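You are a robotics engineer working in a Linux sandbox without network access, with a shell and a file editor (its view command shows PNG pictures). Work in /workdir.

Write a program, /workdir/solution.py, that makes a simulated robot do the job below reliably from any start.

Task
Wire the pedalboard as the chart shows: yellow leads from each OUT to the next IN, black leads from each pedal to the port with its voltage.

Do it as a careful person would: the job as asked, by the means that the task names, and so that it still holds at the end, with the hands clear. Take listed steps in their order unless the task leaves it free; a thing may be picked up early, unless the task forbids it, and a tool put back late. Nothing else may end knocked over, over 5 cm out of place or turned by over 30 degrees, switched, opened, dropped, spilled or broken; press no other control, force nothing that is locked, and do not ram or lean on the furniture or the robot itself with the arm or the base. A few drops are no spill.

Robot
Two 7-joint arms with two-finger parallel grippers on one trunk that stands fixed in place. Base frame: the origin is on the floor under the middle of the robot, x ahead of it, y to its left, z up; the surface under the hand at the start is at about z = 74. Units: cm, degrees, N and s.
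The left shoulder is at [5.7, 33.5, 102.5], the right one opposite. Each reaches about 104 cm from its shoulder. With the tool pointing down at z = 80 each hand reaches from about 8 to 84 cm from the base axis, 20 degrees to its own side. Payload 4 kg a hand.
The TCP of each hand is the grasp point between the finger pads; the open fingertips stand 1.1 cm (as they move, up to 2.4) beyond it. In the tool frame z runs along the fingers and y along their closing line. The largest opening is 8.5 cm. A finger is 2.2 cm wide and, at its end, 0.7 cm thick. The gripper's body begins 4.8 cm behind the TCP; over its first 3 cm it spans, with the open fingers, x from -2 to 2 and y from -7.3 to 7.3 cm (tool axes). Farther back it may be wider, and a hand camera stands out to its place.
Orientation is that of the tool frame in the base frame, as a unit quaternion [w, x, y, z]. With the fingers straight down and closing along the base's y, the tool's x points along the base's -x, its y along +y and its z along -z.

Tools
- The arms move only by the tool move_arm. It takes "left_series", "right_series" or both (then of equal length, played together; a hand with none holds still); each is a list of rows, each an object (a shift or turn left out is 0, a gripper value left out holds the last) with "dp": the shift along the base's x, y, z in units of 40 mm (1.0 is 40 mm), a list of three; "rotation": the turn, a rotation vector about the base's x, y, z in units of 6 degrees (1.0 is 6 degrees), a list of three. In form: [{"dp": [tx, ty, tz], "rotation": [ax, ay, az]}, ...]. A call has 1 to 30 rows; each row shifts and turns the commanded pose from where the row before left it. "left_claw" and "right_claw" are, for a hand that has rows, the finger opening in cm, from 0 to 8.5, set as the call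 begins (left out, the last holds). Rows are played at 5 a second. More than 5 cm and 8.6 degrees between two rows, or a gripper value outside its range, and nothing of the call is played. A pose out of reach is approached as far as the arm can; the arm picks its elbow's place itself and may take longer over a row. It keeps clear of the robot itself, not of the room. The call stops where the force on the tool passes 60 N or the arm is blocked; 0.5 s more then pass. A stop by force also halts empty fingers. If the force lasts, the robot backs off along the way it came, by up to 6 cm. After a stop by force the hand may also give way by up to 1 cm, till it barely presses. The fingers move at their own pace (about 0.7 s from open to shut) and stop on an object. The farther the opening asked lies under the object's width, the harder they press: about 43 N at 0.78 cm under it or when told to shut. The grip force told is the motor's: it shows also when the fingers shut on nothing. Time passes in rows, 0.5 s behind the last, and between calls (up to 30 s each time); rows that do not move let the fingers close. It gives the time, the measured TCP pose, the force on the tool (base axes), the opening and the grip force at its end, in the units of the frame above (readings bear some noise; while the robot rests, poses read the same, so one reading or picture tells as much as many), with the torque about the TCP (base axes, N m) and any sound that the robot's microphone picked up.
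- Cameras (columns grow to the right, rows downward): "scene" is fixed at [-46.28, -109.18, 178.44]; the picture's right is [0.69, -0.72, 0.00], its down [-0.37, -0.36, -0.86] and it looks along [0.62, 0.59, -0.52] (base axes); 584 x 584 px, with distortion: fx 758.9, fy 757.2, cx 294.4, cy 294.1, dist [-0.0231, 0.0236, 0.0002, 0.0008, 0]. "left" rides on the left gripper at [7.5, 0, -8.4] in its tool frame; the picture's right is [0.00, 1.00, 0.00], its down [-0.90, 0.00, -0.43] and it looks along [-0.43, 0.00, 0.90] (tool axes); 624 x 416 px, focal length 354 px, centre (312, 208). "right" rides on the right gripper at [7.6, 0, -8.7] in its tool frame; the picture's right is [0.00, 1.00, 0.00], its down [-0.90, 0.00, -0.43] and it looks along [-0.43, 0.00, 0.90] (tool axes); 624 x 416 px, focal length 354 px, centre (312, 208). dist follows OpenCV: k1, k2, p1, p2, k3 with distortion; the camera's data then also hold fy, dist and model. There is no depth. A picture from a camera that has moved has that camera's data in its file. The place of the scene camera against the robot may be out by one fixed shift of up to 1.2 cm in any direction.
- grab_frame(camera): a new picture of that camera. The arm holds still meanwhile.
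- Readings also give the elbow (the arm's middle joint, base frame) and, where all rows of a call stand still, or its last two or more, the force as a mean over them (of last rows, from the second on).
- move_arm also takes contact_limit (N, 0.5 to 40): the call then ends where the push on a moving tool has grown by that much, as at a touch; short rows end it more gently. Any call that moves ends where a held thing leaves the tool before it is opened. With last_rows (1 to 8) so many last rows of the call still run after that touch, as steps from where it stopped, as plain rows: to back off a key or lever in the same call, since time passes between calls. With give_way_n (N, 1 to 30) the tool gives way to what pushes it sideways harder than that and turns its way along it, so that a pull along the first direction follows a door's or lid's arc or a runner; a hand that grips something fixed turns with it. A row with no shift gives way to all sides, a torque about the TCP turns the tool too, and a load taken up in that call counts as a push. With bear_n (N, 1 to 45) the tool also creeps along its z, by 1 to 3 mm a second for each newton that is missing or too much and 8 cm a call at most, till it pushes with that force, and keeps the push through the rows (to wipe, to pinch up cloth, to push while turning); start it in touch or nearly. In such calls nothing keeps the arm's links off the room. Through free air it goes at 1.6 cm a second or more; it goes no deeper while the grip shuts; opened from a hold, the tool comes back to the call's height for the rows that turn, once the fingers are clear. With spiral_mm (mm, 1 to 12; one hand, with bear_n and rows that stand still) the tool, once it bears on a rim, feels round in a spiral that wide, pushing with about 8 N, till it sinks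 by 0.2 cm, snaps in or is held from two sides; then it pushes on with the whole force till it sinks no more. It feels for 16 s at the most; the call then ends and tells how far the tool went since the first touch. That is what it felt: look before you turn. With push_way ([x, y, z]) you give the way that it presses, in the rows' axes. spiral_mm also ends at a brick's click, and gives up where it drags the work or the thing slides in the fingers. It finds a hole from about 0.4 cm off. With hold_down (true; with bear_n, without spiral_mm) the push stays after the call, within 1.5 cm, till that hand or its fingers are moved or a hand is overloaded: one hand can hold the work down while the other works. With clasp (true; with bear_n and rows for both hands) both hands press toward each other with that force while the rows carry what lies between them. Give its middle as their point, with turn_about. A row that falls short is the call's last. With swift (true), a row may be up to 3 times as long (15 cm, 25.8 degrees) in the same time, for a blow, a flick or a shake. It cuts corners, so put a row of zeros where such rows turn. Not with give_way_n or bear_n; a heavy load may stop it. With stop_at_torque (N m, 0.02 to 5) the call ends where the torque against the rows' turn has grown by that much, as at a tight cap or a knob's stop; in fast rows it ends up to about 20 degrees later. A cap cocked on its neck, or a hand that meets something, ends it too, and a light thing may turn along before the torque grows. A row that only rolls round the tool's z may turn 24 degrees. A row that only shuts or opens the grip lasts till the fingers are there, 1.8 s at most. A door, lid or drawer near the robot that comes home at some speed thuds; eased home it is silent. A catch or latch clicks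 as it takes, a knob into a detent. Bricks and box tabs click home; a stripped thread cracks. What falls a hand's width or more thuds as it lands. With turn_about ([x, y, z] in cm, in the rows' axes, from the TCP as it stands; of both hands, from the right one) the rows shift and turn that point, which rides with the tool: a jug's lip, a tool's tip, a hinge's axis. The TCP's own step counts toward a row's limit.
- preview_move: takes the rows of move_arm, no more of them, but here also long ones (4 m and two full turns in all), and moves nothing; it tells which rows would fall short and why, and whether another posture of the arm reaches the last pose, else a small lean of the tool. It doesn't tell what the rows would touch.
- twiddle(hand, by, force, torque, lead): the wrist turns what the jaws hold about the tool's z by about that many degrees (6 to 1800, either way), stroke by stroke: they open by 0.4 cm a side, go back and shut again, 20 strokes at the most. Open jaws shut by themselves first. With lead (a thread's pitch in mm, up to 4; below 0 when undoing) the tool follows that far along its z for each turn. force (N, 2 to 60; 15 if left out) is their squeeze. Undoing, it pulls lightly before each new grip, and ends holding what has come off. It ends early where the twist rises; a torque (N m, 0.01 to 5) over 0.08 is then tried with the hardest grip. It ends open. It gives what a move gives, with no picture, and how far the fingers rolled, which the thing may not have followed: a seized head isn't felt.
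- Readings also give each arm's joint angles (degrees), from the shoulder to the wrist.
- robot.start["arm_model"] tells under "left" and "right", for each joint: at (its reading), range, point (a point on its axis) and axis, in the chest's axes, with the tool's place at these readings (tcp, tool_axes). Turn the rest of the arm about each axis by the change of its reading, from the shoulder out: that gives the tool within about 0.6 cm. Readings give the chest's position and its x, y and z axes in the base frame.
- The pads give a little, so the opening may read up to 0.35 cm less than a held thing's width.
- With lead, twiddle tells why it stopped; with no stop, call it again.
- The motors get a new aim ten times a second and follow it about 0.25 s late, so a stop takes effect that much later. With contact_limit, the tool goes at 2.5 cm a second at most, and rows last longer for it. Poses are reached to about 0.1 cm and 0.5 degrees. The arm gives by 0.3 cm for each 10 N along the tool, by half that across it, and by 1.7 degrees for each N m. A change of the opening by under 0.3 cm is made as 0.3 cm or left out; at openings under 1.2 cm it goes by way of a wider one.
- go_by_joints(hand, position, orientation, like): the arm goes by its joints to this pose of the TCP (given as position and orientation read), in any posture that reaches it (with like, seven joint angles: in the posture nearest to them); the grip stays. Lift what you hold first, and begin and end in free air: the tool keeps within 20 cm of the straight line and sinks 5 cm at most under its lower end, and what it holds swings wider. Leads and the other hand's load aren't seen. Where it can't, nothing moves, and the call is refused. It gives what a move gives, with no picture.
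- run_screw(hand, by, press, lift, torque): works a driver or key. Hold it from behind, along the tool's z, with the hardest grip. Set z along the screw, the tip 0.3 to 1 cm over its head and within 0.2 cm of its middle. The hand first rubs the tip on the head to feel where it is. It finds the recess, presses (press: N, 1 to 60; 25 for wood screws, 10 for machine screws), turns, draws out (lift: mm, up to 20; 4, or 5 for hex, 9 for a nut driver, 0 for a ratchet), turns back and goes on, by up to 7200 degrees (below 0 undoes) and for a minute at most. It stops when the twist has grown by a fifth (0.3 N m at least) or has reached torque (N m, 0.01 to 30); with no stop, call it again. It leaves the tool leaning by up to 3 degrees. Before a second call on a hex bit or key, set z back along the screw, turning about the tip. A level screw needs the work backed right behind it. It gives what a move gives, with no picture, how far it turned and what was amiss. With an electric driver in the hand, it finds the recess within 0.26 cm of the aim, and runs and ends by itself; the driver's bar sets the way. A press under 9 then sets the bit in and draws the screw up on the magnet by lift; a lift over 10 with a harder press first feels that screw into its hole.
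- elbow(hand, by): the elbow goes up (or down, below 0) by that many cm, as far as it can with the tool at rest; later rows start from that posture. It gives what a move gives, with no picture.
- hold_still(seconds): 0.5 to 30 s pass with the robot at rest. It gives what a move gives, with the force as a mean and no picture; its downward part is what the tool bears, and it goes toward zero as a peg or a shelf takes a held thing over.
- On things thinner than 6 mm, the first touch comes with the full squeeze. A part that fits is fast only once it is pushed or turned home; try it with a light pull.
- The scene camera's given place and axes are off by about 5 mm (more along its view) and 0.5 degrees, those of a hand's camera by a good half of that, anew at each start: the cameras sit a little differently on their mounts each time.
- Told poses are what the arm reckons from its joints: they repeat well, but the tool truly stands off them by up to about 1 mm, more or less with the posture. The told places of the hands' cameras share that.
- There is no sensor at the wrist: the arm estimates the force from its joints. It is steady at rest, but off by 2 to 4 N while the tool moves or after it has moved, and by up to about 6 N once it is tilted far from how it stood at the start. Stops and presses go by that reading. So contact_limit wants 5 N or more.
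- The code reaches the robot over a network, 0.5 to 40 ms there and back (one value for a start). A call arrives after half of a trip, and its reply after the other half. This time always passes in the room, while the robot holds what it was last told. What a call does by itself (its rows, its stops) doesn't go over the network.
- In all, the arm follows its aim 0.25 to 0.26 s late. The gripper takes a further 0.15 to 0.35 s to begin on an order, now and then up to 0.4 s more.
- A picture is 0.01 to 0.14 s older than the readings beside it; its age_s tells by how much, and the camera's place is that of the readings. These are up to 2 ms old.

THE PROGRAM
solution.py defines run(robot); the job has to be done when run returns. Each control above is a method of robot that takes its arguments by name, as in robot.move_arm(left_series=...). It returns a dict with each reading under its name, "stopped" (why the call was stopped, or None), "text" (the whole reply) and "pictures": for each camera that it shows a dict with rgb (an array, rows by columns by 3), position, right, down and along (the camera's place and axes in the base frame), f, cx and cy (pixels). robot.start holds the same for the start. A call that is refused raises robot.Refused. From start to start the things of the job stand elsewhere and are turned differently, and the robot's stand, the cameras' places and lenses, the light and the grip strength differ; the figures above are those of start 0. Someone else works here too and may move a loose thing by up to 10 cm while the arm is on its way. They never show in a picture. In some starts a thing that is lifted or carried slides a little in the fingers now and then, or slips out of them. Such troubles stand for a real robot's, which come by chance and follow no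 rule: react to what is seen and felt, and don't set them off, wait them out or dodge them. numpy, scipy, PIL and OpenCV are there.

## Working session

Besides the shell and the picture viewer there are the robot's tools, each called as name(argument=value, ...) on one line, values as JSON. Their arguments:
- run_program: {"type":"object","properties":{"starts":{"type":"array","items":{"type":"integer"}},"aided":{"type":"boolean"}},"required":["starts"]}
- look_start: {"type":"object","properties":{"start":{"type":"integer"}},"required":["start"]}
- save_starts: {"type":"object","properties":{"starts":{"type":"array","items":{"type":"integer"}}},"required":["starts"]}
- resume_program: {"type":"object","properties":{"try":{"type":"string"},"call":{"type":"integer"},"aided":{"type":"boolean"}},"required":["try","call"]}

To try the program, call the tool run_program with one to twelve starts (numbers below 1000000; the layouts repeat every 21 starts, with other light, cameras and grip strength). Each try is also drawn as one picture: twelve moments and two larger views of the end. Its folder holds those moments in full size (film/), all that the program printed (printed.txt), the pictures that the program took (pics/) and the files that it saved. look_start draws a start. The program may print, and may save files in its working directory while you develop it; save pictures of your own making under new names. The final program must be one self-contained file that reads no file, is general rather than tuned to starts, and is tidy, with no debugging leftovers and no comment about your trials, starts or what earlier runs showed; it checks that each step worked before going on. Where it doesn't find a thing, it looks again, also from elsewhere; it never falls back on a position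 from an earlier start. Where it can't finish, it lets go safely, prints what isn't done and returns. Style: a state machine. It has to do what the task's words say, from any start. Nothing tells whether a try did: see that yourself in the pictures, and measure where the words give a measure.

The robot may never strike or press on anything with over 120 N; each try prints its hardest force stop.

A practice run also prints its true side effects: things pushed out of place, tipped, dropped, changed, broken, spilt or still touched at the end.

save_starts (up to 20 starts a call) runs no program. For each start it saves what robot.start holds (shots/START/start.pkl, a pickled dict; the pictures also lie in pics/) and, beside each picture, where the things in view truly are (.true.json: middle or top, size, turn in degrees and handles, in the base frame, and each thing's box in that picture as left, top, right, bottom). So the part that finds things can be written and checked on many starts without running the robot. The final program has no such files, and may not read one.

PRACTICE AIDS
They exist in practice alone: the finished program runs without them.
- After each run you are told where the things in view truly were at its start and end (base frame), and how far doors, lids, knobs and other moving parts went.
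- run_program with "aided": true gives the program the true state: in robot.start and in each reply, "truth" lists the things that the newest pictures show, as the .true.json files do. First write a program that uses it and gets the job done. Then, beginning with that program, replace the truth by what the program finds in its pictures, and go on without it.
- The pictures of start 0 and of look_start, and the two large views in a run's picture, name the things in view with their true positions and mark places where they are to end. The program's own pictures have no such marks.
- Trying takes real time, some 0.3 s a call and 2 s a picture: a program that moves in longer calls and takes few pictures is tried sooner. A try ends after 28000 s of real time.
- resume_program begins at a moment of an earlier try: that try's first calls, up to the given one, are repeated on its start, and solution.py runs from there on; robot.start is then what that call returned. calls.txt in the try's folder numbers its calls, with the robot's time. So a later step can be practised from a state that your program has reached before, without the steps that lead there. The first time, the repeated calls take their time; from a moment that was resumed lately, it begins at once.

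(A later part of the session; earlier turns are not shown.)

```bash
cd /workdir; cat src/f_plan.py
```

```text
# ---------------------------------------------------------------- holding and carrying

FINGERTIP, FINGER_HALF_WIDTH = 2.38, 1.1    # beyond the TCP with the fingers nearly shut; across their closing line
TABLE_GAP = 0.08                    # left under the fingertips
BITE = 0.65                         # the most that the fingertips reach past a piece's axis
CARRY_H, LAY_H = 6.0, 1.5


def hand_gap(pose, opening, points):
    """How far points are from the hand and its camera."""
    local = (points - pose.place) @ pose.axes
    x, y, z = np.abs(local[:, 0]), np.abs(local[:, 1]), local[:, 2]
    half = opening / 2
    thickness = np.interp(z, [-7.8, -6.6, -2.0, -1.4], [3.75, 2.0, 2.0, FINGER_HALF_WIDTH])
    width = np.interp(z, [-10.0, -8.4, -6.6, -2.7, -1.4, FINGERTIP],
                      [3.75, 5.0, 6.3 + 0.12 * opening, half + 3.1, half + 1.4, half + 0.8])
    outside = np.linalg.norm(np.maximum([x - thickness, y - width, z - FINGERTIP], 0.0), axis=0)
    return np.minimum(outside, np.linalg.norm(local - CAMERA_PLACE, axis=1) - 3.2)


@dataclass(frozen=True, eq=False)
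class Hold:
    """How a hand takes a piece: tilt is the hand's when the piece is level; a half turn puts the camera ahead of it."""
    hand: str
    piece: Piece
    tilt: float
    turn: float = 0.0
    roll: float = 0.0

    @property
    def opening(self):
        return max(2 * self.piece.radius + 0.9, 1.4)

    @cached_property
    def lean(self):
        pitch = -self.piece.pitch if self.turn else self.piece.pitch
        return Pose(np.zeros(3), self.piece.yaw + self.turn, self.tilt + pitch, self.roll)

    @cached_property
    def bite(self):
        """How far the fingertips' middle can get past the piece's axis."""
        _, tilt, roll = np.abs(np.sin(np.radians(self.lean.angles)))
        lowest = FINGER_HALF_WIDTH * tilt + (self.opening / 2 + 0.75) * roll
        return min(self.piece.middle[2] - lowest - TABLE_GAP, BITE)

    @cached_property
    def pose(self):
        nip = self.piece.at(-0.15) + self.bite * replace(self.lean, tilt=0.0).axes[:, 2]
        return self.lean.shifted(nip - FINGERTIP * self.lean.axes[:, 2])

    def backed_off(self, distance):
        return self.pose.shifted(distance * (0.2 * UP - 0.8 * self.pose.axes[:, 2]))

    def riding(self, point, pose):
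        """Where a point of the piece is with the hand at a pose."""
        return pose.place + pose.axes @ ((point - self.pose.place) @ self.pose.axes)

    def placing(self, point, place, lean):
        """The hand's pose, turned like lean, that has a point of the piece at a place."""
        return lean.shifted(place - self.riding(point, lean))

    def carrying(self, middle, yaw):
        """The hand's pose that has the piece level at a place."""
        return self.placing(self.piece.middle, middle, Pose(np.zeros(3), yaw + self.turn, self.tilt))


@dataclass(frozen=True, eq=False)
class Move:
    """A piece taken and carried through stations (place, yaw): into a socket, or to be laid down at the last."""
    hold: Hold
    stations: list
    socket: Socket = None

    def taking(self, piece):
        return replace(self, hold=replace(self.hold, piece=piece))

    def looks(self, arms):
        """Two poses from which the hand sees the piece, the first from the side."""
        pose = self.hold.pose
        side = np.sign((arms.shoulder(self.hold.hand) - pose.place) @ pose.axes[:, 1]) * pose.axes[:, 1]
        return [self.hold.backed_off(13.0).shifted(7.0 * side), self.hold.backed_off(7.0)]

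    def route(self):
        """The hand's poses from the lift on."""
        lift = self.hold.pose.shifted(max(CARRY_H - self.hold.piece.middle[2], 0.0) * UP)
        return [lift] * (not self.hold.piece.socket) + [self.hold.carrying(*station) for station in self.stations]

    def plugged(self, depth):
        """The hand's pose with the plug's tip so deep in the socket."""
        return self.hold.carrying(self.socket.mouth + (depth - self.hold.piece.kind.tip - BODY / 2) * INWARD, 0.0)

    def laid_down(self):
        return self.hold.carrying(lifted(self.stations[-1][0], LAY_H), self.stations[-1][1])


def trail(tail, *places):
    """Where a stiff lead's far end comes to lie when its other end is drawn straight from place to place."""
    length = gap(tail, places[0])[..., None]
    for start, goal in zip(places, places[1:]):
        way, rod = unit(lifted(goal - start, 0.0) + 1e-6 * INWARD), unit(lifted(tail - start, 0.0))
        behind = -(rod * way).sum(-1, keepdims=True)
        angle = 2 * np.arctan(np.tan(np.arccos(np.clip(behind, -1, 1)) / 2) * np.exp(-gap(goal, start)[..., None] / length))
        tail = goal + length * (np.sin(angle) * unit(rod + behind * way) - np.cos(angle) * way)
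    return tail


# ---------------------------------------------------------------- planning

@dataclass(frozen=True)
class Link:
    """Two sockets that one lead is to join."""
    kind: Kind
    left: Socket
    right: Socket

    def __str__(self):
        return f"{self.kind.name} lead between {self.left} and {self.right}"

    @property
    def sockets(self):
        return {self.left, self.right}

    @property
    def middle(self):
        return (self.left.v + self.right.v) / 2

    @property
    def span(self):
        return self.left.v - self.right.v

    @property
    def half_width(self):
        """Of the part of the table that its loop will cover."""
        return max(self.span / 2 + 1.5, 5.5)

    def covers(self, lead):
        """Whether its loop would come to lie over a lead."""
        depth = BODY + RELIEF + min(2 * self.kind.cable_length / math.pi - self.span / 2, 13.0) + 1.5
        return bool(((lead.beads[:, 0] > -depth) & (np.abs(lead.beads[:, 1] - self.middle) < self.half_width)).any())


def list_links(sockets, chain):
    """The links in working order: the widest patch link, then from left to right, so that no loop traps a lead."""
    ends = [(PATCH, sockets[a, "OUT"], sockets[b, "IN"]) for a, b in zip(chain, chain[1:])]
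    ends += [(POWER, sockets[pedal, "power"], sockets[SUPPLY, sockets[pedal, "power"].label]) for pedal in PEDALS]
    links = [Link(kind, *sorted(pair, key=lambda socket: -socket.v)) for kind, *pair in ends]
    first = max(links, key=lambda link: link.span * (link.kind is PATCH))
    return sorted(links, key=lambda link: (link is not first, -link.middle))


SEAT_TILTS = {12.0: 0.0, 20.0: 1.5, 6.0: 2.0, 28.0: 6.0}        # with their costs: a leaning hand has a shallow bite
RELAY_LEANS = ([(tilt, 0.0) for tilt in (0.0, 12.0, -12.0, 24.0, -24.0, -34.0, -44.0)]
               + [(0.0, roll) for roll in (10.0, -10.0, 17.0, -17.0)])
RELAY_COST = 10.0                   # of a move that seats nothing


class Planner:
    """Proposes moves for the leads as they were last seen; costs are in rough units of trouble."""

    def __init__(self, arms, board, leads, made, setbacks):
        self.arms, self.board, self.leads, self.made, self.setbacks = arms, board, leads, made, setbacks

    def moves(self, links, tidy):
        """Moves that bring on the first of the open links, best first; with tidy, other leads make way first."""
        link, shares = links[0], self.share_out(links)
        for kind in (POWER, PATCH) if tidy else ():
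            yield from self.ranked([option for later, lead in shares.items()
                                    if later is not link and lead.kind is kind and not lead.sockets and link.covers(lead)
                                    for option in self.parkings(lead, links[:links.index(later)])], 5)
        if link in shares:
            lead = shares[link]
            plug, socket, side = self.next_plug(lead, link)
            yield from self.ranked([*self.seatings(lead, plug, socket, side), *self.stagings(lead, plug, socket, side)], 20)

    def ranked(self, options, count):
        """The cheapest few moves that keep clear of the boxes and within reach."""
        moves = (move for cost, move in sorted(options, key=lambda option: option[0]) if cost < np.inf)
        return itertools.islice(filter(self.is_clear, moves), count)

    def path(self, move):
        end = move.plugged(move.hold.piece.kind.tip) if move.socket else move.laid_down()
        return [*move.looks(self.arms), move.hold.pose, *move.route(), end]

    def is_clear(self, move):
        path = self.path(move)
        poses = (a.toward(b, share) for a, b in zip(path, path[1:]) for share in (0.0, 0.25, 0.5, 0.75, 1.0))
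        return all(self.arms.within_reach(move.hold.hand, pose)
                   and hand_gap(pose, move.hold.opening, self.board.skin).min() > 0.3 for pose in poses)

    def share_out(self, links):
        """Which lead is to make each link: the one that is in it, else so that the leads move least."""
        shares = {link: lead for link in links for lead in self.leads if lead.sockets & link.sockets}

        def effort(link, lead):
            shift, _ = self.way_out(lead, links[:links.index(link)])
            distance = link.middle - lead.course[:, 1].mean()
            cramped = self.cramping(lead.outer_plug(shift or distance).middle)
            return abs(shift) + RELAY_COST * bool(shift) + 0.005 * distance ** 2 + 4.0 * cramped

        for kind in KINDS:
            free = [lead for lead in self.leads if lead.kind is kind and not lead.sockets]
            wanting = [link for link in links if link.kind is kind and link not in shares][:len(free)]
            shares.update(zip(wanting, min(itertools.permutations(free, len(wanting)),
                                           key=lambda order: sum(map(effort, wanting, order)))))
        return shares

    def way_out(self, lead, links):
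        """How far left a lead must go to be out from under the loops of some links, and past which v."""
        if not any(link.covers(lead) for link in links):
            return 0.0, None
        left = max(link.middle + link.half_width for link in links)
        right = min(link.middle - link.half_width for link in links)
        length, along = gap(*(plug.tip for plug in lead.plugs)), lead.beads[:, 1]
        ways = [(left - along.min(), left)] * bool(left + length < self.board.left + 1.0)
        ways += [(right - along.max(), right)] * bool(right - length > self.board.right - 1.0)
        return min(ways, key=lambda way: abs(way[0]), default=(0.0, None))

    @staticmethod
    def next_plug(lead, link):
        """The plug to seat next, its socket and the side that this is on; a first plug pulls its lead along."""
        if lead.sockets:
            plug, side = next(plug for plug in lead.plugs if not plug.socket), 1.0 if link.right in lead.sockets else -1.0
        else:
            side = math.copysign(1.0, link.middle - lead.course[:, 1].mean())
            plug = lead.outer_plug(side)
        return plug, link.left if side > 0 else link.right, side

    def others(self, lead):
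        return np.vstack([[99.0, 0.0, 0.0, 0.0], *(own.beads for own in self.leads if own is not lead)])

    def trouble(self, hold, lead, socket=None):
        """The cost of a hold: endless if it can't be taken, high if other cables are in the fingers' way."""
        if (not self.arms.within_reach(hold.hand, hold.pose) or self.board.margin(hold.piece.middle) < 0.8
                or hand_gap(hold.pose, hold.opening, self.board.skin).min() < 0.4):
            return np.inf
        beads = self.others(lead)
        room = min((hand_gap(pose, hold.opening, beads[:, :3]) - beads[:, 3]).min()
                   for pose in (hold.pose, hold.backed_off(2.0), hold.backed_off(4.0)))
        cost = np.interp(room, [-0.15, 0.1, 0.6], [40.0, 6.0, 0.0]) + np.interp(abs(hold.pose.yaw), [100, 170], [0, 6])
        for failed in self.setbacks:
            alike = (failed.hold.hand, failed.hold.tilt) == (hold.hand, hold.tilt)
            cost += (6.0 + 2.0 * alike) * (gap(failed.hold.piece.middle, hold.piece.middle) < 2.5)
            cost += 2.0 * (alike and socket is not None and failed.socket == socket)
        return cost

    def cramping(self, places):
        """How much room a hand lacks between the boxes and plugs that lie at places."""
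        to_boxes = np.minimum(self.board.clearance(lifted(places, 6.5)), self.board.clearance(lifted(places, 14.0)) - 1.5)
        return np.maximum(6.5 - to_boxes, 0.0)

    def crowding(self, lead, heads, tails):
        """The cost of laying a lead straight from each head to each tail."""
        beads, shares = self.others(lead), np.linspace(-0.05, 1.05, 23)
        points = heads[:, None] + shares[:, None] * (tails - heads)[:, None]
        room, nearest = cKDTree(beads[:, :2]).query(points[..., :2])
        weight = np.interp(shares, [0.05, 0.1, 0.9, 0.95], [4.0, 0.3, 0.3, 2.0]) + 1.0 * (beads[nearest, 3] > 0.5)
        cost = (weight * np.maximum(1.0 - room / 3.5, 0.0) ** 2).sum(1)
        for ends, weight in ((heads, 2.0), (tails, 1.0)):
            cost += weight * (self.cramping(ends) + 2.0 * np.maximum(4.0 - self.board.margin(ends), 0.0))
        return cost

    def sweeping(self, lead, start, tail, heads, tails):
        """The cost of shoving other loose leads aside when a lead swings from one line to others."""
        beads = np.vstack([[99.0, 0.0, 0.0, 0.0], *(own.beads for own in self.leads if own is not lead and not own.sockets)])
        sides = []
        for a, b in ((start[None], tail[None]), (heads, tails)):
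            share = (beads[:, 1] - a[:, 1:2]) / (b[:, 1:2] - a[:, 1:2] + 1e-6)
            sides.append(np.sign(beads[:, 0] - a[:, :1] - share * (b[:, :1] - a[:, :1])) * (np.abs(share - 0.5) < 0.5))
        return 0.15 * (sides[0] * sides[1] < 0).sum(1)

    def lanes(self):
        return np.arange(self.board.front + 3.0, -6.0, 1.5)

    def strain(self, hand, tilt, socket):
        """The cost of working at a socket with a hand at a tilt; the arm needs reach to spare for rocking a plug."""
        slack = self.arms.slack(hand, socket.mouth + 2.0 * (UP - INWARD), heading(0.0, tilt - 90.0))
        return SEAT_TILTS[tilt] + np.interp(slack, [1.5, 2.5, 4.5], [20.0, 3.0, 0.0])

    def in_socket(self, plug, pull_out):
        """Moves that push a plug home that is part way in, or else pull it out and lay it down."""
        stations = [(plug.at(-plug.kind.tip - 1.0), 0.0), (np.array([-10.0, plug.middle[1], CARRY_H]), 0.0)]
        return self.ranked([(self.strain(hand, tilt, plug.socket),
                             Move(Hold(hand, plug, tilt), *((stations,) if pull_out else ([], plug.socket))))
                            for hand, tilt in itertools.product(HANDS, SEAT_TILTS)], 6)

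    def seatings(self, lead, plug, socket, side):
        """Ways to carry a plug straight into its socket."""
        if not plug.match:
            return
        start, yaw = lifted(plug.middle, CARRY_H), wrap(plug.yaw, 90.0 * side)
        ready = socket.mouth - (BODY / 2 + plug.kind.tip + 1.5) * INWARD
        approach = [(lifted(ready, CARRY_H) - 1.5 * INWARD, 0.0), (ready, 0.0)]
        way = side * (socket.v - start[1])
        routes = []
        if lead.sockets or way < 8.0:
            routes.append((0.0, [(np.array([-12.0, (start[1] + socket.v) / 2, CARRY_H]), yaw / 2)] + approach))
        else:
            for lane in self.lanes():
                stations = [(np.array([lane, v, CARRY_H]), 90.0 * side)
                            for v in (start[1] + side * min(way - 7.0, 10.0), socket.v - side * 7.0)] + approach
                tail = trail(lead.far_plug(plug).middle, start, *(place for place, _ in stations[:3]))
                head = np.array([-12.0, socket.v, 0.0])
                routes.append((0.3 * self.crowding(lead, head[None], tail[None])[0] + 0.1 * abs(lane + 14.0), stations))
        least = min(cost for cost, _ in routes)
        for hand, tilt in itertools.product(HANDS, SEAT_TILTS):
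            hold = Hold(hand, replace(plug, yaw=yaw), tilt)
            trouble = self.trouble(hold, lead, socket) + self.strain(hand, tilt, socket)
            for cost, stations in routes:
                yield trouble + min(cost - least, 5.0), Move(hold, stations, socket)

    def stagings(self, lead, plug, socket, side):
        """Ways to lay a plug where one hand can take it and seat it."""
        def shortfall(spots, yaws, _):
            reached = np.zeros(len(spots), bool)
            for hand, tilt in itertools.product(HANDS, list(SEAT_TILTS)[:2]):
                if self.strain(hand, tilt, socket) < 4.0:
                    reached |= self.arms.slack(hand, lifted(spots, 2.5), heading(yaws, tilt - 90.0)) > 4.0
            past = side * (spots[:, 1] - socket.v)
            return RELAY_COST + ~reached * (10.0 + 0.5 * np.abs(past)) + 0.5 * np.maximum(past, 0.0) * (not lead.sockets)

        return self.relays(lead, plug, side, shortfall)

    def parkings(self, lead, links):
        """Ways to pull a lead by its outer end out from under the loops of some links."""
        shift, limit = self.way_out(lead, links)
        side, overhang = np.sign(shift), BODY / 2 + lead.kind.tip + 1.5
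        if shift:
            yield from self.relays(lead, lead.outer_plug(side), side,
                                   lambda _, __, tails: 3.0 * np.maximum(side * (limit - tails[:, 1]) + overhang, 0.0))

    def relays(self, lead, plug, side, shortfall):
        """Ways to lay a plug down elsewhere, held by itself or its cable; shortfall rates the places."""
        along = np.arange(self.board.right + 3.0, self.board.left - 2.0, 1.5)
        spots = np.stack(np.meshgrid(self.lanes(), along, CARRY_H), -1).reshape(-1, 3)
        start, far = lifted(plug.middle, CARRY_H), lead.far_plug(plug)
        shifts = spots - start
        run = np.maximum(np.abs(shifts[:, 1:2]) - 12.0, 0.0) * np.sign(shifts[:, 1:2]) * LEFTWARD
        if far.socket:
            tails = np.tile([-10.0, far.socket.v + 3.0 * side, 0.0], (len(spots), 1))
            slack = lead.kind.cable_length - gap(spots, tails)
            costs = np.where((slack > 4.5) & (slack < 14.0), 0.5 * slack - 2.0, np.inf)
        else:
            tails = trail(far.middle, start, spots - run, spots)
            costs = (0.6 * np.maximum(-side * shifts[:, 1], 0.0)
                     + self.sweeping(lead, start, far.middle, spots - run, trail(far.middle, start, spots - run)))
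        yaws = wrap(bearing(spots - tails), 90.0 * side)
        costs = costs + shortfall(spots, yaws, tails) + self.crowding(lead, spots, tails) + 0.05 * gap(spots, start)
        costs[np.abs(yaws - 90.0 * side) > 60.0] = np.inf
        for piece, behind in lead.pieces(plug):
            flipped = behind > 0 and isinstance(piece, Plug)
            piece = replace(piece, yaw=wrap(piece.yaw, 90.0 * side * (-1 if flipped else 1)))
            if behind < 9.0:
                facing, places = yaws, spots - behind * heading(yaws)
            else:
                facing, places = np.full(len(spots), piece.yaw), lifted(piece.middle, CARRY_H) + shifts
            safe = np.minimum(self.board.margin(places), self.board.margin(spots)) > (4.5 if behind else 0.0)
            rated = np.where(safe & (gap(places, piece.middle) > 3.0), costs + self.staleness(lead, places), np.inf)
            for hand, half_turn, (tilt, roll) in itertools.product(HANDS, (0.0, 180.0), RELAY_LEANS):
                hold = Hold(hand, piece, tilt, -math.copysign(half_turn, piece.yaw), roll)
                trouble = self.trouble(hold, lead) if isinstance(piece, Plug) or not roll else np.inf
                if trouble < np.inf:
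                    reached = self.arms.slack(hand, lifted(places, 3.0), heading(facing + hold.turn, tilt - 90.0)) > 2.5
                    best = np.where(reached, rated, np.inf).argmin()
                    stations = [(places[best] - run[best], facing[best]), (places[best], facing[best])]
                    awkward = ((0.06 * abs(tilt) + 0.025 * roll ** 2) * (1 + bool(behind)) + bool(half_turn)
                               + 0.5 * behind + (lead.kind is POWER) * max(behind - 9.0, 0.0))
                    yield (rated[best] if reached[best] else np.inf) + trouble + awkward, Move(hold, stations)

    def staleness(self, lead, places):
        """The cost of laying something down again where the last few moves did, which gets nowhere."""
        return sum(6.0 * (gap(places, move.stations[-1][0]) < 4.5) for move in self.made[-8:]
                   if not move.socket and move.hold.piece.kind is lead.kind)
```

```bash
cd /workdir; cat src/g_job.py; cat dev/spy.py dev/build.py
```

```text
# ---------------------------------------------------------------- the job

class State(Enum):
    POSTURE = auto()
    FIND_BOARD = auto()
    READ_SOCKETS = auto()
    READ_CHART = auto()
    SURVEY = auto()
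    PLAN = auto()
    LOOK = auto()
    GRASP = auto()
    CARRY = auto()
    ENTER = auto()
    SEAT = auto()
    LAY_DOWN = auto()
    LET_GO = auto()
    INSPECT = auto()
    FINISH = auto()
    DONE = auto()


MOVE_BUDGET = 70
TIDY_BUDGET = 9                     # moves for one link after which other leads are left where they lie
CARRY_PACE = 3.0
ARM_GIVE = 0.055                    # cm for each N of push
HOME_STRETCH = 1.4                  # over this last part of its way a socket holds a plug straight
HOME_WITHIN = 0.35


class Job:
    """The state machine: each state is a method that does one step, checks it and names the next state."""

    def __init__(self, robot):
        self.arms = Arms(robot)
        self.sockets = self.board = self.move = self.planner = None
        self.links = []
        self.plugged = {}           # for each socket with a plug in it, how far that is short of home
        self.doubtful = set()       # sockets to look at closely
        self.all_checked = False
        self.made = []              # all moves that were begun
        self.setbacks = []          # those that failed
        self.pulled = []            # sockets whose plug was taken out again
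        self.tried = []             # for each round of planning, the link that it served

    def run(self):
        state = State.POSTURE
        while state is not State.DONE:
            state = self.step(state)

    def step(self, state):
        return getattr(self, state.name.lower())()

    @property
    def open_links(self):
        return [link for link in self.links if any(self.plugged.get(socket) != 0.0 for socket in link.sockets)]

    def kind_in(self, socket):
        return next(link.kind for link in self.links if socket in link.sockets)

    def plug_in(self, socket):
        return Plug.seated(self.kind_in(socket), socket, self.plugged[socket])

    def pictures_from(self, choices):
        """A picture by each hand from the first of its poses that it reaches."""
        paths = {}
        for hand, poses in choices.items():
            for pose in poses:
                if self.arms.within_reach(hand, pose):
                    paths[hand] = [pose]
                    break
        if paths and not self.arms.move(paths):
            for hand, path in paths.items():
                self.arms.move({hand: path})
        return [self.arms.picture(hand) for hand in paths]

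    def set_back(self, state=State.LET_GO):
        self.setbacks.append(self.move)
        return state

    # ------------------------------------------------------------ getting to know the board

    def posture(self):
        for hand in HANDS:
            self.arms.take_work_posture(hand)
        return State.FIND_BOARD

    def find_board(self):
        pictures = []
        for yaw in (0.0, 35.0, -30.0, 70.0):
            pictures += self.pictures_from({hand: [Pose(np.array([42.0, SIDE[hand] * 24.0, 38.0]), SIDE[hand] * yaw, 22.0)]
                                            for hand in HANDS})
            frame = rough_board(pictures)
            if frame:
                self.arms.frames = {hand: Frame(frame.origin + ROUGH_TABLE_Z * UP, frame.yaw) for hand in HANDS}
                return State.READ_SOCKETS
        return State.FINISH

    def read_sockets(self):
        """Look at the boxes' fronts from several sides, which also calibrates the cameras."""
        pictures = []
        for shift in (0.0, -6.0, 6.0):
            for v, yaw, tilt, distance in ((18, 0, 25, 32), (21, -35, 25, 25), (13, 0, 35, 24), (14, 35, 25, 25), (19, 0, 5, 28)):
                pictures += self.pictures_from({hand: [
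                    viewpoint(np.array([0.0, SIDE[hand] * v + 2.0 + shift, SOCKET_H]), yaw, tilt + more / 2, distance + more)
                    for more in (0, 4, 8, 12)] for hand in HANDS})
            calibrate(self.arms, pictures)
            self.sockets = name_sockets(calibrate(self.arms, pictures))
            if self.sockets:
                self.board = Board(self.sockets)
                return State.READ_CHART
        return State.FINISH

    def read_chart(self):
        for aside, distance in ((12.0, 48.0), (4.0, 55.0), (20.0, 44.0)):
            for picture in self.pictures_from({hand: [
                    viewpoint(np.array([25.0, self.board.middle + SIDE[hand] * aside, 12.0]), -SIDE[hand] * 10.0, 34.0,
                              distance + more, below=9.0) for more in (0, 10)] for hand in HANDS}):
                chain = chart_row(picture)
                if chain and chain[-1] == AMP:
                    self.links = list_links(self.sockets, chain)
                    return State.SURVEY
        return State.FINISH

    # ------------------------------------------------------------ seeing and deciding

    def survey(self):
        """Trace all leads from above, and from other places too while one is unclear."""
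        pictures, views = [], []
        for shift in (0.0, 9.0, -12.0):
            new = self.pictures_from({hand: [Pose(np.array([u, self.board.middle + v + shift, 41.0]), 0.0, tilt)
                                             for u, tilt in ((-25.0, 8.0), (-30.0, 12.0), (-36.0, 17.0), (-43.0, 22.0))]
                                      for hand, v in (("left", 19.0), ("right", -27.0))})
            pictures += new
            if not self.board.edges_known and not self.board.find_edges(pictures):
                continue
            views += [TopView(picture, self.board, (self.board.front / 2 + 4.0, picture.eye[1]),
                              (5.0 - self.board.front / 2, 47.0)) for picture in new]
            seated = [self.plug_in(socket) for socket in self.plugged]
            leads = [lead for kind in KINDS for lead in find_leads(
                views, kind, [plug for plug in seated if plug.kind is kind], [link.sockets for link in self.links])]
            self.planner = Planner(self.arms, self.board, leads, self.made, self.setbacks)
            if self.is_as_expected(leads):
                break
        return State.PLAN if views else State.FINISH

    def is_as_expected(self, leads):
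        """Whether all leads were seen whole, and seated just where they were put."""
        expected = [link.sockets & set(self.plugged) for link in self.links]
        return (len(leads) == len(self.links) and all(plug.match for lead in leads for plug in lead.plugs)
                and all(sockets in [lead.sockets for lead in leads] for sockets in expected))

    def crossed_links(self):
        """Links whose sockets were seen to hold plugs of two different leads."""
        whole = [lead for lead in self.planner.leads if all(plug.match for plug in lead.plugs)]
        return [link for link in self.links if sum(bool(lead.sockets & link.sockets) for lead in whole) == 2]

    def proposals(self):
        """Moves, the most urgent first: put right what is in the sockets, then bring on the open links."""
        for socket, short in self.plugged.items():
            if short:
                stuck = sum(move.hold.piece.socket == socket for move in self.setbacks) > 1 + 2 * self.pulled.count(socket)
                yield from self.planner.in_socket(self.plug_in(socket), pull_out=stuck)
        for link in self.crossed_links():
            socket = [socket for socket in self.plugged if socket in link.sockets][-1]
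            if self.pulled.count(socket) < 2:
                yield from self.planner.in_socket(self.plug_in(socket), pull_out=True)
        links = self.open_links
        for first, link in enumerate(links):
            yield from self.planner.moves(links[first:], tidy=self.tried.count(link) <= TIDY_BUDGET)

    def plan(self):
        """Take the first proposal that the arms can follow; when there is none, check every socket once more."""
        self.tried.append(next(iter(self.open_links), None))
        if len(self.tried) > MOVE_BUDGET:
            return State.FINISH
        for move in self.proposals():
            hand, idle = move.hold.hand, other(move.hold.hand)
            if self.arms.prepare({hand: self.planner.path(move), idle: [self.arms.rest(idle)]}):
                self.move, self.all_checked = move, False
                self.made.append(move)
                return State.LOOK
        if self.all_checked:
            return State.FINISH
        self.doubtful, self.all_checked = {socket for link in self.links for socket in link.sockets}, True
        return State.INSPECT

    # ------------------------------------------------------------ one move

    def look(self):
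        """Measure a loose piece from two places; it may have been moved meanwhile."""
        hand, piece = self.move.hold.hand, self.move.hold.piece
        alongs = np.arange(-2.4, 2.5, 0.3) if isinstance(piece, Plug) else [0.0]
        views, sightings = [], []
        for index in range(2):
            paths = {hand: [self.move.taking(piece).looks(self.arms)[index]], other(hand): [self.arms.rest(other(hand))]}
            if not self.arms.move(paths, **{hand + "_claw": self.move.hold.opening}):
                return self.set_back()
            if not piece.socket:
                views.append(TopView(self.arms.picture(hand), self.board, piece.middle, (9.0, 9.0), cell=0.06))
                piece = views[-1].search(piece, alongs, np.arange(-3.0, 3.1, 0.2), range(-24, 25, 8))
                sightings.append(piece)
                if piece.match < 0.65:
                    return self.set_back()
        if views:
            piece = fit_piece(triangulate(views, sightings), views)
            if piece.middle[2] < piece.radius + 0.3 and abs(piece.pitch) < 8.0:
                piece = fit_piece(piece, views[1:], lying=True)
        self.move = self.move.taking(piece)
        return State.GRASP if piece.match > 0.7 and self.planner.is_clear(self.move) else self.set_back()

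    def grasp(self):
        """Lower the open fingers round the piece, feeling for the table, and shut them."""
        hold, arms = self.move.hold, self.arms
        if not arms.move({hold.hand: [hold.backed_off(3.5), hold.pose.shifted(1.6 * UP)]}, pace=2.0):
            return self.set_back()
        on_table = hold.bite < BITE
        aim = hold.pose.shifted(-0.45 * on_table * UP)
        stopped = not arms.play({hold.hand: arms.rows(hold.hand, [aim], pace=0.2)}, contact_limit=6.0)
        height = arms.pose(hold.hand).place[2]
        if height > hold.pose.place[2] + 0.25:
            return self.set_back()
        if on_table:
            arms.nudge(hold.hand, (TABLE_GAP + (0.0 if stopped else height - aim.place[2])) * UP)
        arms.grip(hold.hand, 0.0)
        return State.CARRY if self.is_held() else self.set_back()

    def is_held(self):
        hold = self.move.hold
        return -0.25 < self.arms.opening(hold.hand) - 2 * hold.piece.radius < 0.2

    def carry(self):
        hand, piece = self.move.hold.hand, self.move.hold.piece
        if piece.socket and self.move.socket:
            return State.SEAT
        if piece.socket:
            self.pulled.append(piece.socket)
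            self.doubtful.add(piece.socket)
        arrived = self.arms.move({hand: self.move.route()}, pace=1.0 if piece.socket else CARRY_PACE)
        if not self.is_held():
            return self.set_back()
        if not arrived:
            pose = self.arms.pose(hand)
            place = self.move.hold.riding(piece.middle, pose)
            return self.put_back(place + min(-9.0 - place[0], 0.0) * INWARD, pose.yaw - self.move.hold.turn)
        return State.ENTER if self.move.socket else State.LAY_DOWN

    def put_back(self, place, yaw):
        """Give the move up and take what is held to a place where it can be laid down."""
        self.set_back()
        self.move = Move(self.move.hold, [(place, yaw)])
        self.arms.move({self.move.hold.hand: [self.move.hold.carrying(place, yaw)]}, pace=2.0)
        return State.LAY_DOWN

    def tip(self):
        """Where the held plug's tip is; its u is its depth in the socket."""
        return self.move.hold.riding(self.move.hold.piece.tip, self.arms.pose(self.move.hold.hand))

    def push(self, depth, force):
        """Push the plug to a depth against a force at most; False if that force stopped it."""
        way = depth + ARM_GIVE * force - self.tip()[0]
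        return way < 0.0 or self.arms.nudge(self.move.hold.hand, way * INWARD, math.ceil(way / 0.3), contact_limit=force)

    def rock(self, sway, force):
        """Rock the plug about its tip while pushing, which frees one that is wedged."""
        hold, tip, pose = self.move.hold, self.tip(), self.arms.pose(self.move.hold.hand)
        leans = [replace(pose, yaw=pose.yaw + 1.5 * aside, tilt=pose.tilt + sway * up)
                 for aside, up in ((0, -1), (1, -0.5), (1, 0.5), (0, 1), (-1, 0.5), (-1, -0.5), (0, -1), (0, 0))]
        self.arms.press(hold.hand, force, [hold.placing(hold.piece.tip, tip, lean) for lean in leans])

    def enter(self):
        """Bring the plug's tip into the socket's mouth, feeling round for it if the tip meets the rim."""
        move, arms = self.move, self.arms
        hand, depth = move.hold.hand, min(0.45, move.hold.piece.kind.tip - 0.8)
        self.doubtful.add(move.socket)
        arms.heard("snap")
        if arms.move({hand: [move.plugged(-0.6)]}, pace=0.6) and self.is_held():
            if self.push(depth, 7.0):
                return State.SEAT
            rim = self.tip()[0]
            arms.press(hand, 9.0, spiral_mm=4.5)
            if self.tip()[0] > min(rim + 0.15, 0.6):
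                return State.SEAT
            arms.nudge(hand, -2.5 * INWARD, 4)
        return self.put_back(*move.stations[-3]) if self.is_held() else self.set_back()

    def seat(self):
        """Push until the plug snaps home: gently where it could wedge, and rocking it where it sticks."""
        socket, home = self.move.socket, self.move.hold.piece.kind.tip
        straight = home - HOME_STRETCH
        self.doubtful.add(socket)
        for sway in (0.0, 2.5, 4.5, 6.5):
            if sway:
                self.rock(*((sway, 11.0) if self.tip()[0] < straight else (2.5, 18.0)))
            if self.tip()[0] < straight:
                self.push(straight, 14.0)
            if self.tip()[0] > straight - 0.1:
                self.push(home, 22.0)
            if self.arms.heard("snap"):
                self.plugged[socket] = 0.0
                return State.LET_GO
            if not self.is_held():
                break
        self.plugged[socket] = float(np.clip(home - self.tip()[0], HOME_WITHIN, home))
        return self.set_back()

    def lay_down(self):
        self.arms.move({self.move.hold.hand: [self.move.laid_down()]}, pace=1.5)
        return State.LET_GO

    def let_go(self):
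        hold = self.move.hold
        if self.arms.opening(hold.hand) < hold.opening - 0.3:
            self.arms.grip(hold.hand, hold.opening - 0.1)
        pose = self.arms.pose(hold.hand)
        self.arms.move({hold.hand: [pose.shifted(3.0 * UP - 0.3 * INWARD), pose.shifted(9.0 * UP - 2.0 * INWARD)]}, pace=2.0)
        if self.arms.heard("pop"):
            self.doubtful.update(self.plugged)
        return State.INSPECT if self.doubtful else State.SURVEY

    def inspect(self):
        """Look closely at a doubtful socket: is it empty, or how far is its plug in?"""
        socket = max(self.doubtful, key=lambda socket: socket.v)
        self.doubtful.remove(socket)
        hand = min(HANDS, key=lambda hand: self.planner.strain(hand, 20.0, socket)
                   + 0.02 * np.linalg.norm(self.arms.pose(hand).place - socket.mouth))
        for aside in (0.0, 6.0, -6.0):
            poses = [viewpoint(socket.mouth - 1.5 * INWARD, 0.0, tilt, 24.0, below=10.0).shifted(aside * LEFTWARD)
                     for tilt in (12.0, 20.0, 28.0, 36.0)]
            pose = next((pose for pose in poses if self.arms.within_reach(hand, pose)), poses[-1])
            self.arms.move({hand: [pose], other(hand): [self.arms.rest(other(hand))]})
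            picture = self.arms.picture(hand)
            match, short = plug_in(TopView(picture, self.board, socket.mouth - 4.0 * INWARD, (7.0, 9.0), cell=0.06),
                                   self.kind_in(socket), socket)
            if match > 0.85:
                self.plugged[socket] = short if short > HOME_WITHIN else 0.0
                break
            if match < 0.75 and any(abs(sighting.v - socket.v) < 0.4 for sighting in sight_sockets(picture)):
                self.plugged.pop(socket, None)
                break
        return State.INSPECT if self.doubtful else State.SURVEY

    def finish(self):
        self.arms.move({hand: [self.arms.rest(hand)] for hand in HANDS})
        if not self.links:
            print("Not done: the board, its sockets or the chart could not be read; nothing was wired.")
        for link in self.open_links:
            print(f"Not done: {link}.")
        for link in self.crossed_links() if self.planner else []:
            print(f"Not done: {link}; these sockets hold different leads.")
        return State.DONE


def run(robot):
    Job(robot).run()

import pickle as _pickle, time as _time, traceback as _tb
_LOG = open('log.txt', 'a', buffering=1)
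def log(*a): print(*a, file=_LOG)
np.set_printoptions(suppress=True, linewidth=250, precision=2)
class Spy:
    """Development wrapper: logs calls and saves pictures."""
    def __init__(s, robot):
        s.r = robot; s.start = robot.start; s.Refused = robot.Refused; s.n = 0; s.c = 0; s.last = dict(robot.start); s.arms = None; s.tag = ''
    def __getattr__(s, name):
        def call(**kw):
            try: rep = getattr(s.r, name)(**kw)
            except s.Refused as e: log('   REFUSED', name, str(e)[:200]); s.c += 1; raise
            s.c += 1
            if name == 'preview_move':
                if 'fall short' in rep['text']: log('   #%d preview:' % s.c, rep['text'][:230].replace('\n', ' '))
                return rep
            s.last.update(rep)
            if name == 'grab_frame':
                cam = kw['camera']; d = dict(rep['pictures'][cam]); d.update(cam=cam, tag=s.tag, call=s.c, truth=rep.get('truth'), reading={k: v for k, v in s.last.items() if k.startswith(('left_', 'right_'))})
                if s.arms and cam != 'scene':
                    f = s.arms.frames[cam]; d.update(frame=(f.origin.copy(), f.yaw), mount=s.arms.mounts[cam].copy())
                _pickle.dump(d, open('p%03d.pkl' % s.n, 'wb')); log('   #%d pic %d %s %s' % (s.c, s.n, cam, s.tag), [l for l in rep['text'].split('\n') if l.startswith('heard')] or ''); s.n += 1
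                return rep
            out = '   #%d t=%.1f %s' % (s.c, rep['time'], name[:4])
            for h in HANDS:
                if h + '_series' in kw or kw.get('hand') == h:
                    w, x, y, z = rep[h + '_orientation']; f = s.arms.frames[h]
                    p = Pose.of(f.local(rep[h + '_position']), f.axes @ Rotation.from_quat([x, y, z, w]).as_matrix())
                    out += ' %s%s %s op%.2f F%s q%s' % (h[0], p.place.round(2), p.angles.round().astype(int), rep[h + '_opening'], np.round(np.array(rep[h + '_force']) @ f.axes.T).astype(int), np.round(rep[h + '_joint angles']).astype(int))
            extra = [l for l in rep['text'].split('\n') if 'joints allow' not in l and not l.startswith(('left_', 'right_', 'chest', 'time', 'stopped', 'stops so far'))]
            log('   ' + ' '.join(out.split()).replace('[ ', '['), {k: v for k, v in kw.items() if k in ('contact_limit', 'bear_n', 'by')} or '', ('STOP ' + rep['stopped'])[:150] if rep['stopped'] else '', extra or '')
            return rep
        return call
def _pc(p): return '%s(%s y%.0f p%.0f m%.2f)' % (type(p).__name__ if not getattr(p, 'socket', None) else str(p.socket), ' '.join('%.2f' % x for x in p.middle), p.yaw, p.pitch, p.match)
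def _mv(m): return '%s %s %s tilt%.0f turn%.0f roll%.0f -> %s %s' % (m.hold.hand, m.hold.piece.kind.name, _pc(m.hold.piece), m.hold.tilt, m.hold.turn, m.hold.roll, m.socket or 'lay', ' '.join('(%.0f %.0f y%.0f)' % (p[0], p[1], y) for p, y in m.stations))
def _dump(job):
    P = lambda p: dict(kind=p.kind.name, middle=p.middle, yaw=p.yaw, pitch=p.pitch, match=p.match, socket=p.socket and (p.socket.box, p.socket.label))
    return dict(sockets={k: (s.label, s.v) for k, s in job.sockets.items()} if job.sockets else None, edges=job.board and (job.board.front, job.board.left, job.board.right), plugged={(s.box, s.label): float(x) for s, x in job.plugged.items()},
                leads=job.planner and [dict(plugs=[P(p) for p in l.plugs], course=l.course) for l in job.planner.leads], frames={h: (f.origin, f.yaw) for h, f in job.arms.frames.items()}, mounts=job.arms.mounts,
                arm_model=job.arms.robot.start['arm_model'], chest=job.arms.robot.start['chest position'], n=job.arms.robot.n, call=job.arms.robot.c, tried=[l and job.links.index(l) for l in job.tried])
class DevJob(Job):
    surveys = 0
    def step(self, state):
        spy = self.arms.robot; spy.tag = state.name; nb = len(self.setbacks); t = _time.process_time()
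        if state in (State.ENTER,) and self.move.socket and DEV_PICS: self.arms.picture(self.move.hold.hand)
        if (_time.time() - T0 > DEV_LIMIT or len(self.made) > 36) and state is State.PLAN: log('TIME LIMIT'); print('DEV TIME LIMIT'); return State.FINISH
        nxt = super().step(state)
        log('%s -> %s cpu %.1f %s' % (state.name, nxt.name, _time.process_time() - t, 'SETBACK' if len(self.setbacks) > nb else ''))
        if state is State.READ_SOCKETS and self.sockets: log('sockets', [(s.label, round(float(s.v), 2)) for s in self.sockets.values()], self.arms.frames, self.arms.mounts)
        if state is State.SURVEY and self.planner:
            log('S%d edges %s ok=%s' % (self.surveys, np.round([self.board.front, self.board.left, self.board.right], 1), self.is_as_expected(self.planner.leads)))
            for l in self.planner.leads:
                if len(l.sockets) < 2: log('     ', l.kind.name, *map(_pc, l.plugs))
            _pickle.dump(_dump(self), open('s%03d.pkl' % self.surveys, 'wb')); self.surveys += 1
        if state is State.PLAN and nxt is State.LOOK: log('MOVE %d' % len(self.tried), _mv(self.move))
        if state is State.INSPECT: log('   plugged', {str(s): round(float(x), 2) for s, x in self.plugged.items() if x}, len(self.plugged))
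        if state is State.LOOK: log('   seen', _pc(self.move.hold.piece))
        return nxt
DEV_PICS, DEV_LIMIT, T0 = True, 2700, _time.time()
def run(robot):
    spy = Spy(robot); job = DevJob(spy); spy.arms = job.arms
    try: job.run()
    except Exception: log(_tb.format_exc()); print(_tb.format_exc()[-600:])
    print('moves', len(job.tried), 'setbacks', len(job.setbacks), 'plugged', len(job.plugged), 'open', len(job.open_links), 'sim %.0f' % spy.last['time'], 'wall %.0f' % (_time.time() - T0))
import glob,sys
def core(): return ''.join(open(f).read() for f in sorted(glob.glob('/workdir/src/*.py')))
def load():
    import types; m=types.ModuleType('sol'); sys.modules['sol']=m; exec(compile(core(),'sol','exec'),m.__dict__); return m
if __name__=='__main__':
    open('/workdir/solution.py','w').write(core()+''.join('\n'+open(f).read() for f in sys.argv[1:]))
```

```bash
cd /workdir; ls runs | tail -20; cat tmp/br.py tmp/lg.py tmp/sv.py tmp/mm.py tmp/zm.py tmp/t_ent.py tmp/dat.py
```

```text
009_start6
009_start9
010_start9
011_start9
012_start9
013_start9
014_start9
015_start9
016_start0
016_start1
016_start4
016_start6
017_start0
017_start1
017_start15
017_start18
017_start3
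017_start6
017_start7
017_start9
import sys,re
# one line per move: number, hand, kind, place, hold, goal, remarks
for run in sys.argv[1:]:
    print('==',run); out=[]
    for l in open(f'/workdir/runs/{run}/log.txt'):
        m=re.match(r'MOVE (\d+) (\w)\w+ (\w)\w+ (.*?)\((\S+) (\S+) \S+ y(\S+) p\S+ m(\S+)\) tilt(\S+) turn(\S+) roll(\S+) -> (.*?) ?(\(.*)?$',l)
        if m:
            n,h,k,ty,u,v,y,mt,t,tu,ro,goal,st=m.groups()
            out.append('%s %s%s%s(%.0f,%.0f,y%s)%s%s%s>%s'%(n,h,k.upper(),{'Plug':'','Piece':'c'}.get(ty,'@'),float(u),float(v),y,'t'+t if float(t) else '','T'*(abs(float(tu))>1),'R'*(abs(float(ro))>1),goal.replace(' ','') if goal!='lay' else st[st.rfind('('):].replace(' ',',')))
        elif out:
            if 'SETBACK' in l: out[-1]+=' !'+l.split()[0]
            elif 'ok=False' in l: out[-1]+=' ?'
            elif 'heard' in l and 'pop' in l: out[-1]+=' POP'
            elif 'heard' in l and 'thud' in l: out[-1]+=' THUD'
            elif 'STOP' in l and 'contact_limit' not in l and 'bear_n' not in l: out[-1]+=' STOP'
            elif 'spiral' in l or ("'bear_n': 9" in l): out[-1]+=' spi'
            elif 'bear_n' in l: out[-1]+=' rock'
            elif l.startswith(('Trace','TIME','NOTE')): out[-1]+=' '+l.strip()[:60]
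    print(' | '.join(out))
import sys,re
# lg.py run [brief|ins|from-to move]
run=sys.argv[1]; mode=sys.argv[2] if len(sys.argv)>2 else 'brief'
L=open(f'/workdir/runs/{run}/log.txt').read().split('\n')
def clean(l,q=False):
    l=re.sub(r'"(left|right) joints allow[^"]*",? ?','',l).replace('[]','').replace('the commanded pose','cmd').replace('the force on the tool changed by as much as was asked','touch')
    l=re.sub(r'; cmd.*?(\[|$)',r' \1',l)
    l=l.replace("'contact_limit'",'cl').replace("'bear_n'",'bear').replace('it sank and bears again, or is held from two sides','sank').replace(' move ',' ').replace('   #','#')
    return (l if q else re.sub(r' q\[[^]]*\]','',l))[:250].rstrip()
if mode=='brief':
    for i,l in enumerate(L):
        if l.startswith('MOVE'): print(clean(l).split(' (')[0].replace('turn0 ','').replace('turn-0 ','').replace('roll0 ','')+(' '+l[l.rfind('('):] if '-> lay' in l else ''))
        elif l.startswith(('Trace','TIME','NOTE')) or 'SETBACK' in l or 'ok=False' in l or 'REFUSED' in l or 'pop' in l or ('STOP' in l and 'contact_limit' not in l and 'bear_n' not in l): print('    ',clean(l)[:170])
elif mode=='ins':
    for l in L:
        if l.startswith('MOVE'): mv=l
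        if l.startswith('   seen'): seen=l; first=True
        if 'bear_n' in l:
            if first: print(mv.split(' (')[0][:14],mv.split('-> ')[1].split(' (')[0],seen.split('(')[1]); first=False
            print('   ',clean(l)[:200])
else:
    a,b=(map(int,mode.split('-'))) if '-' in mode else (int(mode),)*2; on=False
    for l in L:
        if l.startswith('MOVE'): on=a<=int(l.split()[1])<=b
        if on and not(' -> ' in l and 'cpu' in l and 'SETBACK' not in l): print(clean(l,len(sys.argv)>3))
"""sv.py run:move,move ... : stitched top views of the survey BEFORE each move, with the traced leads and the move"""
import sys,re; sys.path.insert(0,'/workdir/tmp')
from dat import *
ims=[]
for a in sys.argv[1:]:
    run,ms=a.split(':'); L=open(f'/workdir/runs/{run}/log.txt').read().split('\n')
    for m in ms.split(','):
        i=next((i for i,l in enumerate(L) if l.startswith(f'MOVE {m} ')),len(L)-1); j=max(k for k in range(i) if re.match(r'S\d+ ',L[k])); n=int(L[j].split()[0][1:])
        k=j-1; idx=[]
        while not re.match(r'(LET_GO|INSPECT|READ_CHART|PLAN) ->',L[k]):
            g=re.search(r'pic (\d+) \w+ SURVEY',L[k]); idx+=[int(g[1])] if g else []; k-=1
        P=[pic(raw(run,x)) for x in sorted(idx)[:2]]; D=pickle.load(open(f'/workdir/runs/{run}/s{n:03d}.pkl','rb')); v0=D['sockets']['grey','18V'][1]
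        c=1/6.2; pts=S.grid(np.array([5,v0+60,0.4]),-c*S.INWARD,-c*S.LEFTWARD,int(34/c),int(124/c)); im=np.zeros(pts.shape[:2]+(3,),np.float32)
        for p in P:
            sel=(p.shows(pts)&((pts[...,1]>v0-4)==(p.hand=='left')))|(p.shows(pts)&(im.sum(-1)==0)); im[sel]=p.sample(p.rgb,pts)[sel]
        im=np.ascontiguousarray(im[...,::-1].astype(np.uint8)); C=lambda p:(int((v0+60-p[1])/c),int((5-p[0])/c))
        for q,l in enumerate(D['leads']):
            col=[(255,0,0),(0,150,0),(0,0,255)][q%3]
            for p in l['course'][::2]: cv2.circle(im,C(p),1,col,-1)
            for p in l['plugs']: cv2.circle(im,C(p['middle']),9 if p['match'] else 4,col,1)
        g=re.match(r'MOVE.*?\((\S+) (\S+) .*',L[i])
        if g:
            st=re.findall(r'\((\S+) (\S+) y\S+\)',L[i]); path=[(float(g[1]),float(g[2]))]+[(float(a),float(b)) for a,b in st]
            for a,b in zip(path,path[1:]): cv2.arrowedLine(im,C(a),C(b),(255,0,255),1,tipLength=5/max(np.hypot(*np.subtract(C(a),C(b))),5))
        cv2.putText(im,run.split('start')[1]+':'+m+' p%d'%min(idx),(4,14),0,.5,(255,0,255),2); ims.append(im)
while len(ims)%2: ims.append(ims[0]*0)
cv2.imwrite('/workdir/tmp/v.png',np.vstack([np.hstack(ims[i:i+2]) for i in range(0,len(ims),2)]))
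import sys,pickle,cv2,numpy as np
# usage: mm.py cols scale run:idx,idx ...
cols=int(sys.argv[1]); sc=float(sys.argv[2]); ims=[]
for a in sys.argv[3:]:
    run,idx=a.split(':')
    for i in idx.split(','):
        d=pickle.load(open(f'runs/{run}/p{int(i):03d}.pkl','rb')); im=np.ascontiguousarray(d['rgb'][:,:,::-1])
        if d['cam']!='scene': im=cv2.rotate(im,cv2.ROTATE_180)
        else: im=cv2.resize(im[97:486],(624,416))
        im=cv2.resize(im,None,fx=sc,fy=sc,interpolation=cv2.INTER_CUBIC if sc>1 else cv2.INTER_AREA)
        cv2.putText(im,run.split('start')[-1]+':'+i+' '+d['cam'][0]+' '+str(d.get('tag','')),(5,18),0,.55,(255,0,255),2); ims.append(im)
while len(ims)%cols: ims.append(np.zeros_like(ims[0]))
cv2.imwrite('tmp/v.png',np.vstack([np.hstack(ims[i:i+cols]) for i in range(0,len(ims),cols)]))
import sys,pickle,cv2,numpy as np
# zm.py cols run:idx,idx : zoom on what the fingers hold
cols=int(sys.argv[1]); ims=[]
for a in sys.argv[2:]:
    run,idx=a.split(':')
    for i in idx.split(','):
        d=pickle.load(open(f'runs/{run}/p{int(i):03d}.pkl','rb')); im=cv2.rotate(np.ascontiguousarray(d['rgb'][:,:,::-1]),cv2.ROTATE_180)[60:300,252:372]
        im=(255*(im/255.)**0.6).astype(np.uint8); im=cv2.resize(im,None,fx=2,fy=2,interpolation=cv2.INTER_CUBIC)
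        cv2.putText(im,run.split('start')[-1]+':'+i,(5,18),0,.55,(255,0,255),2); ims.append(im)
while len(ims)%cols: ims.append(np.zeros_like(ims[0]))
cv2.imwrite('tmp/v.png',np.vstack([np.hstack(ims[i:i+cols]) for i in range(0,len(ims),cols)]))
import sys,re; sys.path.insert(0,'tmp')
from dat import *
from scipy.spatial.transform import Rotation
def entries(run):
    L=open(f'runs/{run}/log.txt').read().split('\n'); out=[]
    for i,l in enumerate(L):
        if l.startswith('MOVE'): mv=l
        if l.startswith('   seen'): seen=l
        g=re.search(r'pic (\d+) \w+ ENTER',l)
        if g:
            j=next(k for k in range(i,len(L)) if L[k].startswith(('LET_GO','MOVE'))); body=L[i:j]
            went=[re.search(r'first touch: (\[.*?\])',b) for b in body if "'bear_n': 9" in b]
            out.append(dict(run=run,n=int(mv.split()[1]),pic=int(g[1]),mv=mv,seen=seen,went=went and (went[0][1] if went[0] else '?'),rocks=sum("'bear_n'" in b for b in body)-len(went),ok=any('snap' in b for b in body)))
    return out
if __name__=='__main__':
  for run in sys.argv[2:]:
    for e in entries(run):
        if sys.argv[1] not in e['mv']: continue
        d=raw(run,e['pic']); h=d['cam']; F=S.Frame(*d['frame']); w,x,y,z=d['reading'][h+'_orientation']
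        P=S.Pose.of(F.local(d['reading'][h+'_position']),F.axes@Rotation.from_quat([x,y,z,w]).as_matrix())
        T=[t for t in d['truth'] or [] if 'plug' in t['name']]; t=min(T,key=lambda t:np.linalg.norm(np.array(t['centre'])-d['reading'][h+'_position'])) if T else None
        c=F.local(t['centre']) if t else None; s='?'
        if t and np.linalg.norm(c-P.place)<4: s='dv%.1f z%.1f y%.0f t%.0f'%(c[1]-P.place[1],t['centre'][2],S.wrap(2*(t['yaw']+90-F.yaw))/2,t['tilt'])
        sn=e['seen'].split('(')[1].split()
        print(run.split('start')[1],e['n'],'p%d'%e['pic'],h[0],'t%.0f'%P.tilt,'h%s %s'%(sn[2],sn[4]),'|',s,'|',e['went'] or '-',e['rocks'],'' if e['ok'] else 'FAIL')
import sys; sys.path.insert(0,'/workdir/dev'); import build; S=build.load()
import pickle,glob,numpy as np,cv2
np.set_printoptions(suppress=True,linewidth=200,precision=2)
def raw(run,i): return pickle.load(open(f'/workdir/runs/{run}/p{i:03d}.pkl','rb'))
def pic(d):
    if d['cam']=='scene': return None
    p=S.Picture(d['cam'],d,d['reading'][d['cam']+'_opening'],S.Frame(*d['frame']),d['mount']); p.d=d; return p
def pics(run,tag=None):
    D=[pickle.load(open(f,'rb')) for f in sorted(glob.glob(f'/workdir/runs/{run}/p[0-9]*.pkl'))]
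    return [pic(d) for d in D if d['cam']!='scene' and (tag is None or d['tag']==tag)]
R8=['008_start%d'%s for s in (1,4,6,9,11,14,15,17)]
def calpics(run,tag):
    F,M=pickle.load(open(f'/workdir/runs/{run}/cal.pkl','rb')); P=pics(run,tag)
    for p in P: p.frame=S.Frame(*F[p.hand]); p.locate(p.frame,M[p.hand])
    return P
def board():
    V=dict(zip([(p,l) for p in S.PEDALS[:2] for l in('IN','power','OUT')]+[('grey',l) for l in('9V','18V','12V')]+[('green',l) for l in('IN','power','OUT')]+[('brown','IN')],[28.9,25.8,22.7,16.9,13.8,10.7,3.8,0,-3.8,-10.7,-13.8,-16.9,-24.2]))
    return S.Board({k:S.Socket(k[0],k[1],v) for k,v in V.items()})
def draw(view,leads,extra=()):
    im=(view.picture.sample(view.picture.rgb,view.points)*np.where(view.valid,1,.6)[...,None]).astype(np.uint8).copy()
    C=lambda p:tuple(int(x) for x in view.cells(view.flatten(np.asarray(p,float))).round())
    for p in extra: cv2.circle(im,C(p.middle),4,(255,255,255),1)
    for i,l in enumerate(leads):
        col=[(255,0,0),(0,160,0),(0,0,255)][i%3]
        for a,b in zip(l.course,l.course[1:]): cv2.line(im,C(a),C(b),col,1)
        for p in l.plugs: cv2.line(im,C(p.rear),C(p.tip),col,1); cv2.circle(im,C(p.tip),3,col,-1)
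    return np.ascontiguousarray(im[::-1,::-1])
def truth_plugs(p):
    out=[]
    for t in p.d['truth'] or []:
        if 'plug' in t['name']: out.append((S.PATCH if 'patch' in t['name'] else S.POWER,np.array(t['centre']),t['yaw']+90,t['tilt']))
    return out
```

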